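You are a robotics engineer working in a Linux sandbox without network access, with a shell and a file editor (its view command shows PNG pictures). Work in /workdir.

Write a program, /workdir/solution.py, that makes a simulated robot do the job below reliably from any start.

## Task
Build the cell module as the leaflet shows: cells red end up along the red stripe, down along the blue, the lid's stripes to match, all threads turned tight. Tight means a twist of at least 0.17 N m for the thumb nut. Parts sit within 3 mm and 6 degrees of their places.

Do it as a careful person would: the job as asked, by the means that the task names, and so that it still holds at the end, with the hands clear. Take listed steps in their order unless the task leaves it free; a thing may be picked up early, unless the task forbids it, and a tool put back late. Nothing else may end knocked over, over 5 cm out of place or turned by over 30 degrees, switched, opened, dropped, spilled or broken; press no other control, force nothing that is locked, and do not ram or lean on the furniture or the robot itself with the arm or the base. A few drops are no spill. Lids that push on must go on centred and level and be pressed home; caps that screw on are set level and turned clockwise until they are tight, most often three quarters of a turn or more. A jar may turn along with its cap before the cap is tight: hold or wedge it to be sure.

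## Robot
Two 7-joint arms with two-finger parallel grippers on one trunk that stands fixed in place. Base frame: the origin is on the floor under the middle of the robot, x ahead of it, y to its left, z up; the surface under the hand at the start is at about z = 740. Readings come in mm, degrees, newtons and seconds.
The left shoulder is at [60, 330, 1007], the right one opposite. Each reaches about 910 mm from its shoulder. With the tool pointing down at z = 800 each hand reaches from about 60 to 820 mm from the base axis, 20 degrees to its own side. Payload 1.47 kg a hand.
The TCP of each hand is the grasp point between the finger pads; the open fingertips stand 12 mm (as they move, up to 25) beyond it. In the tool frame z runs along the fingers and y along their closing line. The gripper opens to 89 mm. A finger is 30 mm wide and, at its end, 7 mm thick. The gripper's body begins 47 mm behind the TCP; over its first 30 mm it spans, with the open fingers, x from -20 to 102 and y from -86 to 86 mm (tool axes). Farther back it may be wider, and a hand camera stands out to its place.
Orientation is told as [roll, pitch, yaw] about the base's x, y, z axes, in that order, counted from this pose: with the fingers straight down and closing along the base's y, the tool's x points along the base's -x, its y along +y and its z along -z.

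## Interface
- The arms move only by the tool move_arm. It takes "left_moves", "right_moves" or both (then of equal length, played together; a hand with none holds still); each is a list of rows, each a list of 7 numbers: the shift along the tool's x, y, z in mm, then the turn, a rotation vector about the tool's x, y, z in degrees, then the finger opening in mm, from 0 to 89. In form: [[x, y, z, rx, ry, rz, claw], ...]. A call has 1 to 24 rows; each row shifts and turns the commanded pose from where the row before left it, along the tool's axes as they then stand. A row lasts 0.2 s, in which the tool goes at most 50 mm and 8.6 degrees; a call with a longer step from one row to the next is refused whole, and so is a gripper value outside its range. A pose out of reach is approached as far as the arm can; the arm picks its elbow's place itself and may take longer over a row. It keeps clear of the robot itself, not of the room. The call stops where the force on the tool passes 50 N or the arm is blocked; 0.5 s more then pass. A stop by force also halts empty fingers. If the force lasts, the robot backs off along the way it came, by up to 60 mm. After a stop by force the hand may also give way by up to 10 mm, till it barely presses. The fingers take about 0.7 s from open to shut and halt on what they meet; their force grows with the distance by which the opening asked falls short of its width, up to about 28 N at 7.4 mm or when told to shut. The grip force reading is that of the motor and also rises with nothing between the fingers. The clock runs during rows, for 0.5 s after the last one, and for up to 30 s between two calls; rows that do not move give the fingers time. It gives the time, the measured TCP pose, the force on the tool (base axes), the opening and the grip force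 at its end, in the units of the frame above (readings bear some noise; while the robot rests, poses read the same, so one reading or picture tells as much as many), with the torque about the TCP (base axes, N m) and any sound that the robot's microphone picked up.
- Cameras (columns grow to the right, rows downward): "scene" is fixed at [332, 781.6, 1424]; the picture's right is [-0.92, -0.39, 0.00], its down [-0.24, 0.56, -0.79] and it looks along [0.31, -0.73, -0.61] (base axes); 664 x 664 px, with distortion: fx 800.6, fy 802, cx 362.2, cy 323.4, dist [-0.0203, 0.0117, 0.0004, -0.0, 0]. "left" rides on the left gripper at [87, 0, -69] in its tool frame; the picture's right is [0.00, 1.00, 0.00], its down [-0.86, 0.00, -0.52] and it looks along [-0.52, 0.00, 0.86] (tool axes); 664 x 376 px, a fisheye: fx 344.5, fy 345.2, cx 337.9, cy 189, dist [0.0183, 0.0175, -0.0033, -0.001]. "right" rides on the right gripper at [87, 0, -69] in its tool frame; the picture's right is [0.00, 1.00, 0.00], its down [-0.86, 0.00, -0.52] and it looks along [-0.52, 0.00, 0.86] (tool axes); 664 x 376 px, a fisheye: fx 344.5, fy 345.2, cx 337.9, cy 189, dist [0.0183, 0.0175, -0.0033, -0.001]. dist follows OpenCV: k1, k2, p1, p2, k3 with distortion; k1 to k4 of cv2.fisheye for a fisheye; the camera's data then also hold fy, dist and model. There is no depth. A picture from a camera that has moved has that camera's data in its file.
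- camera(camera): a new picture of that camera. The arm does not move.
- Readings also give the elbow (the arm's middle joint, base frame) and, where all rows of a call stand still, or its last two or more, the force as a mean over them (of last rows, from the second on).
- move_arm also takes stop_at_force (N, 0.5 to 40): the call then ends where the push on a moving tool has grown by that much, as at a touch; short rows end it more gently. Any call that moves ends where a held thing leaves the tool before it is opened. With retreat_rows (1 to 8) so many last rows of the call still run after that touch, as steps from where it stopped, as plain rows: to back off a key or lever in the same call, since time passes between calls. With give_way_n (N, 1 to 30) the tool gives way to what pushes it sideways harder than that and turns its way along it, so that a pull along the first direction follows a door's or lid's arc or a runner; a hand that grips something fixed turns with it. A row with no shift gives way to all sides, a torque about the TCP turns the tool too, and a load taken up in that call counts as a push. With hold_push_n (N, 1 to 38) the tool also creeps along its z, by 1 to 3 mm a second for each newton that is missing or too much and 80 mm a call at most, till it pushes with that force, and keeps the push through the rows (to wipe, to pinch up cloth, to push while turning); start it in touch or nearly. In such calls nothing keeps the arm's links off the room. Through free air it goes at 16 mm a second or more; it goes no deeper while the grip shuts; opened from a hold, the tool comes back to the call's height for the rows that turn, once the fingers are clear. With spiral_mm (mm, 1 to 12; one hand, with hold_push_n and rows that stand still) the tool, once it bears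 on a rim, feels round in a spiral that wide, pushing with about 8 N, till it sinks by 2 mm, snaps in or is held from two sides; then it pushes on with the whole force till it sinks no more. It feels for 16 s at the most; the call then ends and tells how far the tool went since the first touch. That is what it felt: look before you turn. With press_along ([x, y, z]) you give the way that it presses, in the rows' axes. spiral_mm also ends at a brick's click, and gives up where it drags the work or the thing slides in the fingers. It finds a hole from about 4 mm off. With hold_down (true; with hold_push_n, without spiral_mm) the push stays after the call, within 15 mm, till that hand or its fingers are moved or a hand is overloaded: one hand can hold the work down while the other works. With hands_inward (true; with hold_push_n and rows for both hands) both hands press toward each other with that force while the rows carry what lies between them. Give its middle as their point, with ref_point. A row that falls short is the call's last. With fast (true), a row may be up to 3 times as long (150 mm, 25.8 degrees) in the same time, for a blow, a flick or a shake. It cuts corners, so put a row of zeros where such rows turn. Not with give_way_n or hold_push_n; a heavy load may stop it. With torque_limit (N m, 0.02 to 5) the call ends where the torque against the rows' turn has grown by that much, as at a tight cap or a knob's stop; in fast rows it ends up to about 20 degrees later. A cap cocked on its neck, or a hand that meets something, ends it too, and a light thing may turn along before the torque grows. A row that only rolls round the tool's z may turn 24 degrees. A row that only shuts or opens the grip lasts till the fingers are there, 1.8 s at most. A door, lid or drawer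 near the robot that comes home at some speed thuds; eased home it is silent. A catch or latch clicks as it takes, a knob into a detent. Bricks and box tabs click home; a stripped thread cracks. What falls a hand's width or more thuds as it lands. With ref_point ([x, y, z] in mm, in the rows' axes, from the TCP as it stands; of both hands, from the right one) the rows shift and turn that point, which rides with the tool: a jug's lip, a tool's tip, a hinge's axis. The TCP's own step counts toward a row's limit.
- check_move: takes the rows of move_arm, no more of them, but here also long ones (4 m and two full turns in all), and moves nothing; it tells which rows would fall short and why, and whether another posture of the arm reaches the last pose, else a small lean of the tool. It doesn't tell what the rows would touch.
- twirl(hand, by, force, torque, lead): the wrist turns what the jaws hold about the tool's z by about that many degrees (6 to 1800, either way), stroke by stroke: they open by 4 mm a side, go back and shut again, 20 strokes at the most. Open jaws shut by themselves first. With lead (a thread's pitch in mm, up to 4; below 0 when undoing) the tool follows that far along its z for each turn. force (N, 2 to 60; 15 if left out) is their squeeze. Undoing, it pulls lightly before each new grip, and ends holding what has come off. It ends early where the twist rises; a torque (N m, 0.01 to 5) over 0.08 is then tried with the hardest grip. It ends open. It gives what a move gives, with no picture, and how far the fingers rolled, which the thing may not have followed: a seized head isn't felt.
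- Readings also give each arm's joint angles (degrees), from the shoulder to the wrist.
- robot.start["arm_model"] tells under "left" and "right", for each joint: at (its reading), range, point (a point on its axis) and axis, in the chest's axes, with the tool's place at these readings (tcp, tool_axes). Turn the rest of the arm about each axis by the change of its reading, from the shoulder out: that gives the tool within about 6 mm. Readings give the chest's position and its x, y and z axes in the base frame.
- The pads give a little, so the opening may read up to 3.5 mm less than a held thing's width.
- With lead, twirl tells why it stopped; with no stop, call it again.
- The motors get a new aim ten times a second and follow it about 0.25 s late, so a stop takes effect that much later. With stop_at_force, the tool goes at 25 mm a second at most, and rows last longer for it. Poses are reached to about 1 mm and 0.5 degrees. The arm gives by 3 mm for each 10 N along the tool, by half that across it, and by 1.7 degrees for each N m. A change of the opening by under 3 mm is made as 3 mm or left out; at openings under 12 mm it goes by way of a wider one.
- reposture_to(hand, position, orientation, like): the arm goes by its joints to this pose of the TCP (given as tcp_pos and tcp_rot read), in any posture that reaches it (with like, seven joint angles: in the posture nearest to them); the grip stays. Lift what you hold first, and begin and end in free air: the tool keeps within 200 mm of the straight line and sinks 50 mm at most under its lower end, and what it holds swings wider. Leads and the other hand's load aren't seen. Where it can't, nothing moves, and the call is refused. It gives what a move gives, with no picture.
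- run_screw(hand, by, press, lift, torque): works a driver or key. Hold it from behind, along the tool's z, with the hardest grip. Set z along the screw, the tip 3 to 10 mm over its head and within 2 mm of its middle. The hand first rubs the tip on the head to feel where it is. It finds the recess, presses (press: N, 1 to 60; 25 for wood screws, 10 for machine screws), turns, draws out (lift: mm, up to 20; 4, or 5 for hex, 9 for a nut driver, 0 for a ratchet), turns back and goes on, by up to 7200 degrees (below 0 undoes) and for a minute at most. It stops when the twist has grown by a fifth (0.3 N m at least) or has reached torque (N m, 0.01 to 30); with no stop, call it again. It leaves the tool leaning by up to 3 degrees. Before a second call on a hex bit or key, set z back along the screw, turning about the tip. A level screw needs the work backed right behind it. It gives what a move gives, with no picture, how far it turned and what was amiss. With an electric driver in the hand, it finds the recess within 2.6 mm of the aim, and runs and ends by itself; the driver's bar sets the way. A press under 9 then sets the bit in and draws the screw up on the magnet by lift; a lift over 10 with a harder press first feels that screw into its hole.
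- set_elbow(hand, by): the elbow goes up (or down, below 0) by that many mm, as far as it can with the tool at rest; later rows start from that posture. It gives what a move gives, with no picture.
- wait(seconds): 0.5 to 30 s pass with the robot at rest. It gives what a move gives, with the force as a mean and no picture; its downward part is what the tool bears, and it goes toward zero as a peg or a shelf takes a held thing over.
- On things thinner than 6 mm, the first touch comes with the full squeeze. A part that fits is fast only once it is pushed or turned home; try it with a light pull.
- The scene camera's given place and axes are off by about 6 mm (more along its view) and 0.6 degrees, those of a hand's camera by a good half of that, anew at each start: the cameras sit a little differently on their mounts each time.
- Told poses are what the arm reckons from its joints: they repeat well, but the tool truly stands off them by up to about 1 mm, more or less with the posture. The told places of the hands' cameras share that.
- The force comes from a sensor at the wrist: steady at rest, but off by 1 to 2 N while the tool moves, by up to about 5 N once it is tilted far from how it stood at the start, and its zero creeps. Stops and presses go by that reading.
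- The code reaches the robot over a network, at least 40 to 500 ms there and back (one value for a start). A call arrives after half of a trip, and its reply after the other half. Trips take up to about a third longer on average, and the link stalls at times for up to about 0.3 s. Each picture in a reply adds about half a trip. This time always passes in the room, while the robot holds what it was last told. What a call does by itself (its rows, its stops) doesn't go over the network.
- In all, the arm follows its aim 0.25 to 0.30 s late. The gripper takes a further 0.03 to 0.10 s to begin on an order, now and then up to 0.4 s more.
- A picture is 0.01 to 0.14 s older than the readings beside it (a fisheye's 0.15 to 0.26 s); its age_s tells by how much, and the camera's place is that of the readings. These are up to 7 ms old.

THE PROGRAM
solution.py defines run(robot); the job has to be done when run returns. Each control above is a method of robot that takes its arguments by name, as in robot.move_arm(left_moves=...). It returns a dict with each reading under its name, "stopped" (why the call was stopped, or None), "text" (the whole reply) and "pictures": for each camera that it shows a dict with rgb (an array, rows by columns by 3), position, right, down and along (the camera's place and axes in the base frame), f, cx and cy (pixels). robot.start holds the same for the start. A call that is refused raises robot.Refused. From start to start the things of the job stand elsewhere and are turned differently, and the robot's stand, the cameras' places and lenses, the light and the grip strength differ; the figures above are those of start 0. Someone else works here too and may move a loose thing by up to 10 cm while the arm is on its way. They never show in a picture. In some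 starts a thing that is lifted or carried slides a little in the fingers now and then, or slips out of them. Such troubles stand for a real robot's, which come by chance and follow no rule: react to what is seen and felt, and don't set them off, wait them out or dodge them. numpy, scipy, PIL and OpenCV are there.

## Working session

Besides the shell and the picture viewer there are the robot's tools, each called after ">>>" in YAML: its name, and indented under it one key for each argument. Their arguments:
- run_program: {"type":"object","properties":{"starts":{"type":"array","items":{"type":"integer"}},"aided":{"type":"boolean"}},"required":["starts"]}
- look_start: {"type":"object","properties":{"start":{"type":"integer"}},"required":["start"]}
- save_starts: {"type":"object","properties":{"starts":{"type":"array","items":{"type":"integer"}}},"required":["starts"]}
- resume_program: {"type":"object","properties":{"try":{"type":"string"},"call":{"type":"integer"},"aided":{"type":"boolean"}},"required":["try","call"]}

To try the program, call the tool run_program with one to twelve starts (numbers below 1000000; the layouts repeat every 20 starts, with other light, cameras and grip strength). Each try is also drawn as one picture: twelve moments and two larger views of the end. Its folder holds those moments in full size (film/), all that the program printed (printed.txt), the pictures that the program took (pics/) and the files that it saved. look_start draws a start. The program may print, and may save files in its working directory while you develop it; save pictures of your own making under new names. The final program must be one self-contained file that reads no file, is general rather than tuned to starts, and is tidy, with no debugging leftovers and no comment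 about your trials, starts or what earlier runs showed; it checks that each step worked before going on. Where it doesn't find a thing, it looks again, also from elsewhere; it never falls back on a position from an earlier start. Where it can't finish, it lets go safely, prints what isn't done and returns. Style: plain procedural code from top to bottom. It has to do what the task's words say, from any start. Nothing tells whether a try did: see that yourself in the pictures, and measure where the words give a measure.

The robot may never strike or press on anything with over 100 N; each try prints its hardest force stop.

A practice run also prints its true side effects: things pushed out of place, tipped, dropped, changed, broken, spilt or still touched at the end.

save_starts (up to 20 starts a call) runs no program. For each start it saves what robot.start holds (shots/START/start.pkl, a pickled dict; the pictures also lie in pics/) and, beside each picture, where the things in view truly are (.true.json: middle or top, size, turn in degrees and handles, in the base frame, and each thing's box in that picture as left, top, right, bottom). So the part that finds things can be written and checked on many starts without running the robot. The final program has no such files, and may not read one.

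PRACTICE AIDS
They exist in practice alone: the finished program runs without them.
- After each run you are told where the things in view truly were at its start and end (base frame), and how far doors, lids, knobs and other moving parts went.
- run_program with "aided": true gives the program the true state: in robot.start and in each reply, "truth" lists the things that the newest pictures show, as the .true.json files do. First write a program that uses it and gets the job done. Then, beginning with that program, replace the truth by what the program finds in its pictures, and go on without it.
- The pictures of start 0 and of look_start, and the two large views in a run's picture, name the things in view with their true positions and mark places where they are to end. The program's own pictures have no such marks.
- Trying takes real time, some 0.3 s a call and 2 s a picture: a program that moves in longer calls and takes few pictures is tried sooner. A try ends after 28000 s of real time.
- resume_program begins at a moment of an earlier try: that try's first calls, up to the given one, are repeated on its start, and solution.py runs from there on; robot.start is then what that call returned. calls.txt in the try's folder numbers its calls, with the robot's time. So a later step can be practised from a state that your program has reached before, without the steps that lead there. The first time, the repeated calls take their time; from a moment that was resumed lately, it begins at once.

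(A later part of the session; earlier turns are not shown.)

View /workdir/v/a.png

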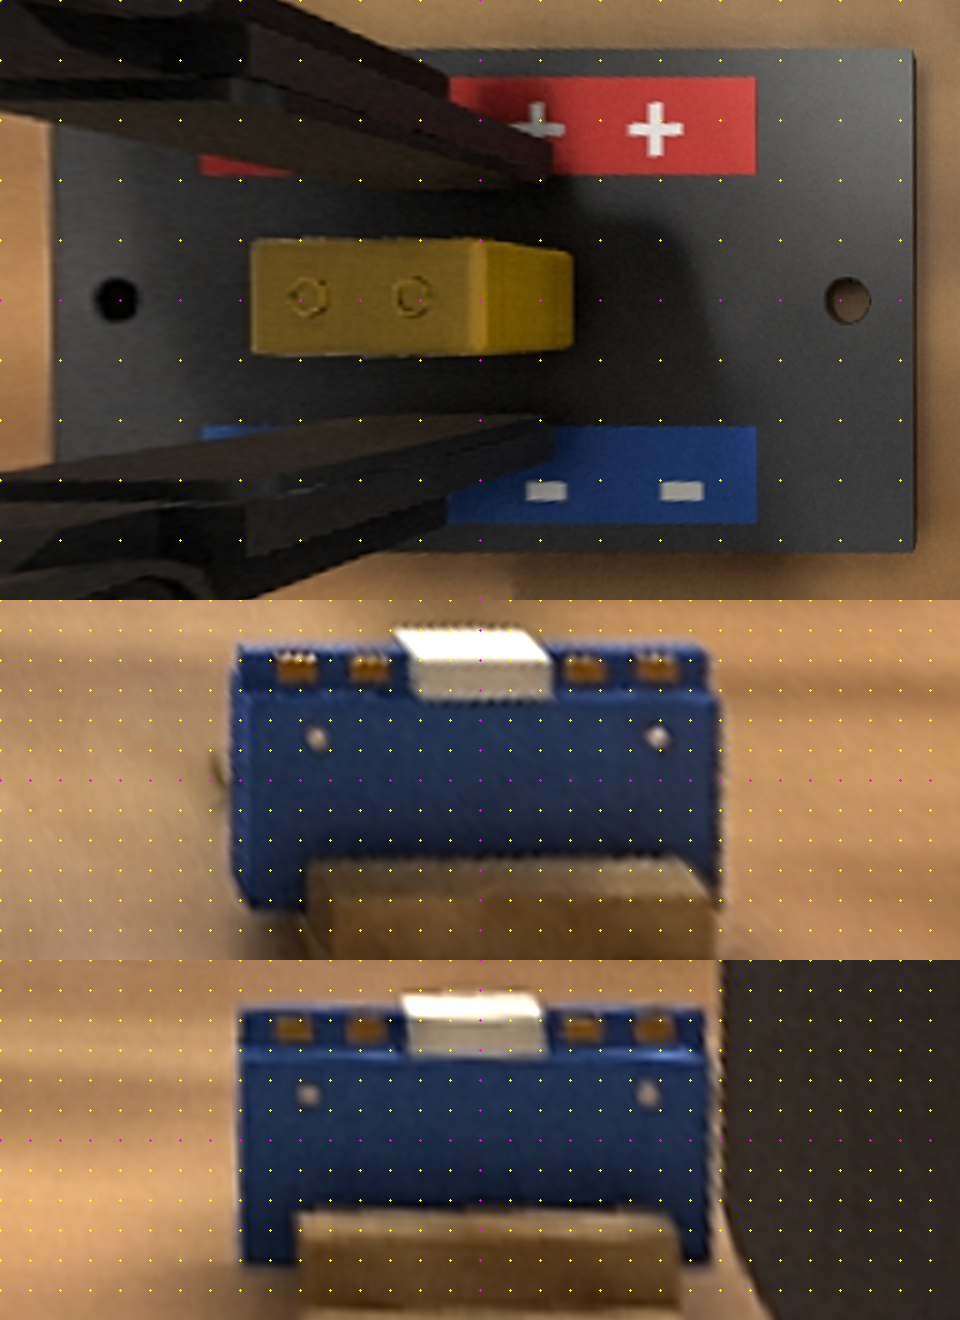

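View /workdir/v/b.png

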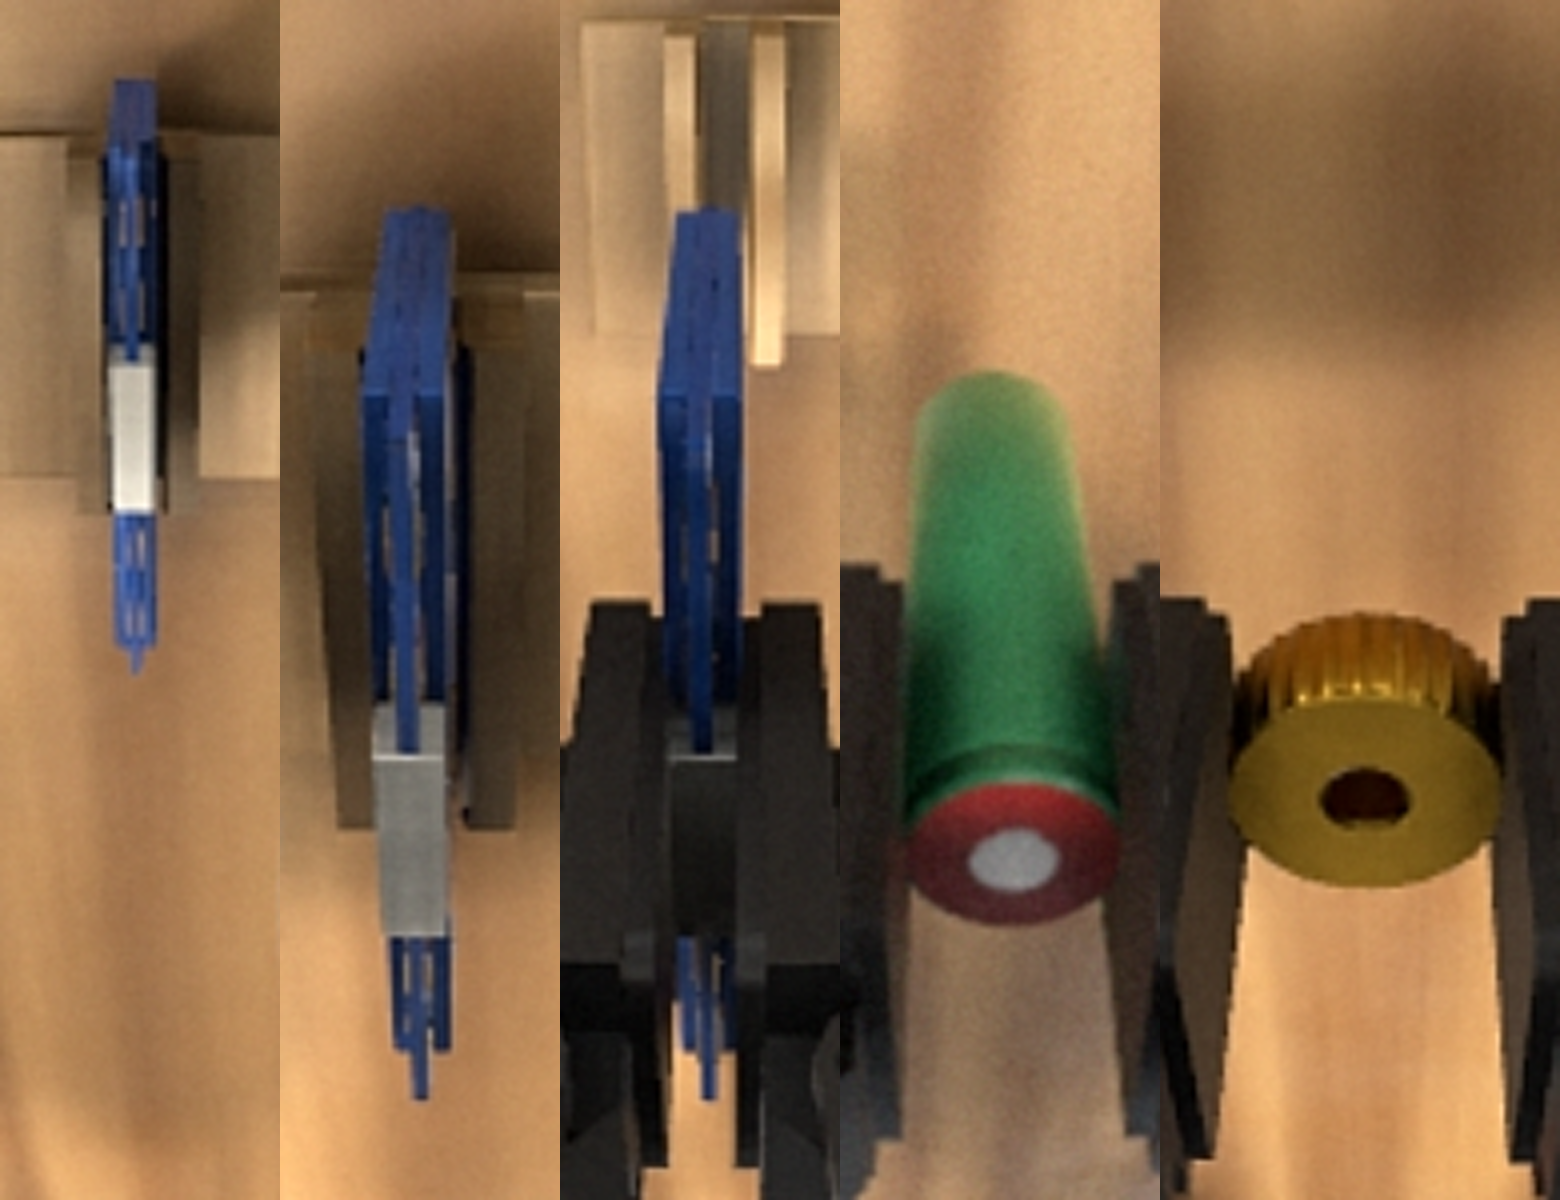

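```bash
cd /workdir && ls && cat exlib.py && cat solution.py | tail -40 && cat vt.py && cat ef.py
```

```text
cams3.pkl
ef.py
exlib.py
g1.py
g2.py
g3.py
g4.py
mont.py
pics
runs
shots
solution.py
start0
v
vt.py
x3.pkl
import numpy as np, pickle, time
from scipy.spatial.transform import Rotation as Rot
R0=np.diag([-1.,1,-1])
S={}
def ori(r,p,y): return Rot.from_euler('xyz',[r,p,y],degrees=True).as_matrix()@R0
def pose(h):
    r=S['r']; return np.array(r[h+'_tcp_pos'],float), ori(*r[h+'_tcp_rot'])
def rows_to(p0,Ra,p1,Rb,claw):
    rv=Rot.from_matrix(Ra.T@Rb).as_rotvec(degrees=True)
    n=max(1,int(np.ceil(max(np.linalg.norm(p1-p0)/45,np.linalg.norm(rv)/8))))
    rows=[]
    for i in range(n):
        R=Ra@Rot.from_rotvec(rv*i/n,degrees=True).as_matrix()
        rows.append([*map(float,R.T@(p1-p0)/n),*map(float,rv/n),claw])
    return rows
def show(tag,h,r):
    print(tag,h,'->',r[h+'_tcp_pos'],r[h+'_tcp_rot'],'F',r[h+'_ft_force'],'T',r[h+'_wrist_torque'],'w',r[h+'_gripper_width'],r[h+'_finger_force'],r[h+'_joint angles'],r['stopped'],r['time'])
def go(robot,h,p,R,claw=89,settle=3,**kw):
    rows=rows_to(*pose(h),np.array(p,float),R,claw)+[[0,0,0,0,0,0,claw]]*settle
    for i in range(0,len(rows),24):
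        r=robot.move_arm(**{h+'_moves':rows[i:i+24]},**kw)
        S['r']=r
    show('move %s'%np.round(p,1),h,r)
    return r
def snap(robot,h,name):
    r=robot.camera(camera=h)
    pickle.dump({'pic':dict(r['pictures'][h]),'hand':h,'poses':{k:pose(k) for k in('left','right')},'r':{k:v for k,v in S['r'].items() if k not in('pictures',)},'truth':r.get('truth')},open(name+'.pkl','wb'))
    return r
def rep(robot,h,p,e,like):
    r=robot.reposture_to(hand=h,position=p,orientation=e,like=like); S['r']=r; show('rep',h,r)
def rel(robot,h,d,claw,settle=2,tag='rel',**kw):
    R=pose(h)[1]; n=max(1,int(np.ceil(np.linalg.norm(d)/45)))
    r=robot.move_arm(**{h+'_moves':[[*map(float,R.T@np.array(d,float)/n),0,0,0,claw]]*n+[[0,0,0,0,0,0,claw]]*settle},**kw); S['r']=r; show(tag+str(np.round(d,1)),h,r); return r
def fine(robot,h,p,claw):
    for i in range(4):
        e=np.array(p)-pose(h)[0]
        if np.hypot(*e[:2])<.3: break
        rel(robot,h,e,claw)
def park(robot):
    S['r']=robot.start
    rep(robot,'left',[400,400,1000],[0,0,90],[-10,-10,0,125,0,60,-100])
    rep(robot,'right',[400,-400,1000],[0,0,-90],[-10,-10,0,125,0,60,-100])
    rows=[]
    for i in range(n):
        R=Ra@Rot.from_rotvec(rv*i/n,degrees=True).as_matrix()
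        rows.append([*map(float,R.T@(p1-p0)/n),*map(float,rv/n),claw])
    return rows
def show(tag,h,r):
    print(tag,h,'->',r[h+'_tcp_pos'],r[h+'_tcp_rot'],'F',r[h+'_ft_force'],'T',r[h+'_wrist_torque'],'w',r[h+'_gripper_width'],r[h+'_finger_force'],r[h+'_joint angles'],r['stopped'],r['time'])
def go(robot,h,p,R,claw=89,settle=3,**kw):
    rows=rows_to(*pose(h),np.array(p,float),R,claw)+[[0,0,0,0,0,0,claw]]*settle
    for i in range(0,len(rows),24):
        r=robot.move_arm(**{h+'_moves':rows[i:i+24]},**kw)
        S['r']=r
    show('move %s'%np.round(p,1),h,r)
    return r
def snap(robot,h,name):
    r=robot.camera(camera=h)
    pickle.dump({'pic':dict(r['pictures'][h]),'hand':h,'poses':{k:pose(k) for k in('left','right')},'r':{k:v for k,v in S['r'].items() if k not in('pictures',)},'truth':r.get('truth')},open(name+'.pkl','wb'))
    return r
def rep(robot,h,p,e,like):
    r=robot.reposture_to(hand=h,position=p,orientation=e,like=like); S['r']=r; show('rep',h,r)
def rel(robot,h,d,claw,settle=2,tag='rel',**kw):
    R=pose(h)[1]; n=max(1,int(np.ceil(np.linalg.norm(d)/45)))
    r=robot.move_arm(**{h+'_moves':[[*map(float,R.T@np.array(d,float)/n),0,0,0,claw]]*n+[[0,0,0,0,0,0,claw]]*settle},**kw); S['r']=r; show(tag+str(np.round(d,1)),h,r); return r
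def fine(robot,h,p,claw):
    for i in range(4):
        e=np.array(p)-pose(h)[0]
        if np.hypot(*e[:2])<.3: break
        rel(robot,h,e,claw)
def park(robot):
    S['r']=robot.start
    rep(robot,'left',[400,400,1000],[0,0,90],[-10,-10,0,125,0,60,-100])
    rep(robot,'right',[400,-400,1000],[0,0,-90],[-10,-10,0,125,0,60,-100])
def run(robot):
    S['r']=robot.start
    rep(robot,'left',[450,450,1040],[0,0,-90],[-10,-10,0,125,0,60,80])
    rep(robot,'right',[450,-450,1040],[0,0,90],[-10,-10,0,125,0,60,80])
    for h,s in(('left',1),('right',-1)):
        for k,(y,lean) in enumerate([(400,10),(130,10)]):
            go(robot,h,[560,s*y,1030],ori(0,lean,-90*s)); snap(robot,h,'%s%d'%(h,k))
        go(robot,h,[450,s*450,1040],ori(0,0,-90*s))
import numpy as np, cv2, pickle
from scipy.spatial.transform import Rotation as Rot
from scipy.ndimage import map_coordinates
def load(f): return pickle.load(open(f,'rb'))
def mkcam(pic,corr=np.zeros(6)):
    A=np.array([pic['right'],pic['down'],pic['along']],float).T
    u,s,vt=np.linalg.svd(A); A=u@vt
    c=dict(pic); c['A']=A@Rot.from_rotvec(corr[3:],degrees=True).as_matrix(); c['C']=np.array(pic['position'],float)+A@corr[:3]
    return c
def project(c,P):
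    q=(np.asarray(P,float)-c['C'])@c['A']
    k=c['dist']
    if c['model']=='fisheye':
        r=np.hypot(q[...,0],q[...,1])+1e-9; t=np.arctan2(r,q[...,2]); t2=t*t
        s=t*(1+t2*(k[0]+t2*(k[1]+t2*(k[2]+t2*k[3]))))/r
        x,y=q[...,0]*s,q[...,1]*s
    else:
        a,b=q[...,0]/q[...,2],q[...,1]/q[...,2]; r2=a*a+b*b; s=1+r2*(k[0]+r2*(k[1]+r2*k[4]))
        x=a*s+2*k[2]*a*b+k[3]*(r2+2*a*a); y=b*s+k[2]*(r2+2*b*b)+2*k[3]*a*b
    return np.stack([c['f']*x+c['cx'],c['fy']*y+c['cy']],-1)
def rays(c,uv):
    uv=np.asarray(uv,float); x=(uv[...,0]-c['cx'])/c['f']; y=(uv[...,1]-c['cy'])/c['fy']; k=c['dist']
    rd=np.hypot(x,y)+1e-9; t=rd.copy()
    if c['model']=='fisheye':
        for _ in range(8):
            t2=t*t; t=rd/(1+t2*(k[0]+t2*(k[1]+t2*(k[2]+t2*k[3]))))
        d=np.stack([np.sin(t)*x/rd,np.sin(t)*y/rd,np.cos(t)],-1)
    else:
        for _ in range(8):
            t2=t*t; t=rd/(1+t2*(k[0]+t2*(k[1]+t2*k[4])))
        d=np.stack([t*x/rd,t*y/rd,np.ones_like(t)],-1); d/=np.linalg.norm(d,axis=-1,keepdims=True)
    return d@c['A'].T
def hit(c,uv,z):
    d=rays(c,uv); return c['C']+d*((z-c['C'][2])/d[...,2])[...,None]
def rect(c,O,U,V,nu,nv,res):
    a,b=np.meshgrid(np.arange(-nu,nu,res),np.arange(-nv,nv,res))
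    P=np.array(O,float)+a[...,None]*np.array(U,float)+b[...,None]*np.array(V,float)
    uv=project(c,P).astype(np.float32)
    return cv2.remap(c['rgb'][:,:,::-1].copy(),uv[...,0],uv[...,1],cv2.INTER_CUBIC)
def grid(im,nu,nv,res,step=10,gain=1.0):
    im=np.clip(im.astype(float)*gain,0,255).astype(np.uint8)
    for a in range(-(int(nu)//step)*step,int(nu),step):
        for b in range(-(int(nv)//step)*step,int(nv),step):
            cv2.circle(im,(int(round((a+nu)/res)),int(round((b+nv)/res))),1,(0,255,255) if a and b else (255,0,255),-1)
    return im
from vt import *
from scipy.optimize import least_squares
CH={'lum':(.33,.34,.33),'warm':(1,0,-1),'red':(1,-.5,-.5),'blue':(-1,0,1),'green':(-.5,1,-.5),'yellow':(.5,.5,-1),'dark':(-.33,-.34,-.33),'cool':(-1,0,1),'rg':(1,-1,0),'gr':(-1,1,0),'R':(1,0,0),'nR':(-1,0,0)}
def chan(c,name):
    if name not in c.setdefault('ch',{}):
        c['ch'][name]=cv2.GaussianBlur(c['rgb'].astype(np.float32)@np.float32(CH[name]),(0,0),0.7)
    return c['ch'][name]
def line(a,b,out,n,cue,tag=''):
    a,b=np.array(a,float),np.array(b,float); t=(np.arange(n)+.5)[:,None]/n
    return dict(P=a+t*(b-a),T=np.tile((b-a)/np.linalg.norm(b-a),(n,1)),N=np.tile(np.array(out,float),(n,1)),cue=cue,tag=tag)
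def circle(c,r,n,cue,a0=0,a1=360,tag=''):
    t=np.radians(a0+(a1-a0)*(np.arange(n)+.5)/n); N=np.stack([np.cos(t),np.sin(t),0*t],1)
    return dict(P=np.array(c,float)+r*N,T=np.stack([-np.sin(t),np.cos(t),0*t],1),N=N,cue=cue,tag=tag)
def cyl(c,r,z0,z1,eye,n,cue,tag=''):
    d=np.array(eye[:2])-c[:2]; L=np.linalg.norm(d); a=np.arctan2(d[1],d[0]); b=np.arccos(min(r/L,1)); o=[]
    for s in(-1,1):
        N=np.array([np.cos(a+s*b),np.sin(a+s*b),0]); p=np.array([c[0],c[1],0])+r*N
        o.append(line(p+[0,0,z0],p+[0,0,z1],N,n,cue,tag))
    return o
def place(E,R,t):
    return [dict(e,P=e['P']@R.T+t,T=e['T']@R.T,N=e['N']@R.T) for e in E]
def search(c,E,w,thr=2):
    out=[]
    for e in E:
        uv=project(c,e['P']); t=project(c,e['P']+.2*e['T'])-uv; n=np.stack([t[:,1],-t[:,0]],1); n/=np.linalg.norm(n,axis=1,keepdims=True)+1e-9
        n*=np.sign(np.sum(n*(project(c,e['P']+.2*e['N'])-uv),1))[:,None]
        s=np.arange(-w-1,w+1.01,.5); q=uv[:,None]+s[None,:,None]*n[:,None]
        v=map_coordinates(chan(c,e['cue']),[q[...,1],q[...,0]],order=1,mode='nearest')
        g=v[:,:-2]-v[:,2:]; s=s[1:-1]
        k=np.argmax(g[:,1:-1],1)+1; i=np.arange(len(k)); a,b,d=g[i,k-1],g[i,k],g[i,k+1]
        off=s[k]+.25*(a-d)/np.minimum(a-2*b+d,-1e-6)
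        H,W=c['rgb'].shape[:2]
        ok=(b>thr)&(b>=a)&(b>=d)&(uv[:,0]>w+2)&(uv[:,0]<W-w-3)&(uv[:,1]>w+2)&(uv[:,1]<H-w-3)
        out.append((uv+off[:,None]*n,n,ok))
    return [np.concatenate(x) for x in zip(*out)]
def fit(model,x0,widths,prior=None,verbose=True):
    x=np.array(x0,float)
    for w in widths:
        M=[search(c,E,w) for c,E in model(x)]
        def res(x):
            return np.concatenate([np.sum((project(c,np.concatenate([e['P'] for e in E]))-m[0])*m[1],1)[m[2]] for (c,E),m in zip(model(x),M)])
        for it in range(3):
            r=res(x); J=np.stack([(res(x+1e-3*d)-r)/1e-3 for d in np.eye(len(x))],1)
            for _ in range(1):
                W=1/(1+(r/(w/4))**2)
            H=J.T@(J*W[:,None])+np.diag(1/prior**2); g=J.T@(W*r)+(x-x0)/prior**2
            x=x-np.linalg.solve(H,g)
        r=res(x)
        if verbose: print(w,len(r),'med',np.median(abs(r)).round(3),'in',np.mean(abs(r)<.6).round(2))
    return x,M,np.sqrt(np.diag(np.linalg.inv(H)))*np.median(abs(r))*1.5
def draw(c,E,m=None,sc=3,gain=1.5):
    im=cv2.resize(np.clip(c['rgb'][:,:,::-1]*gain,0,255).astype(np.uint8),None,fx=sc,fy=sc,interpolation=cv2.INTER_CUBIC)
    for p in project(c,np.concatenate([e['P'] for e in E])): cv2.circle(im,tuple(np.round((p+.5)*sc-.5).astype(int).tolist()),1,(0,255,0),-1)
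    if m is not None:
        for p in m[0][m[2]]: cv2.circle(im,tuple(np.round((p+.5)*sc-.5).astype(int).tolist()),1,(255,0,255),-1)
    return im
def rz(a): a=np.radians(a); return np.array([[np.cos(a),-np.sin(a),0],[np.sin(a),np.cos(a),0],[0,0,1]])
```

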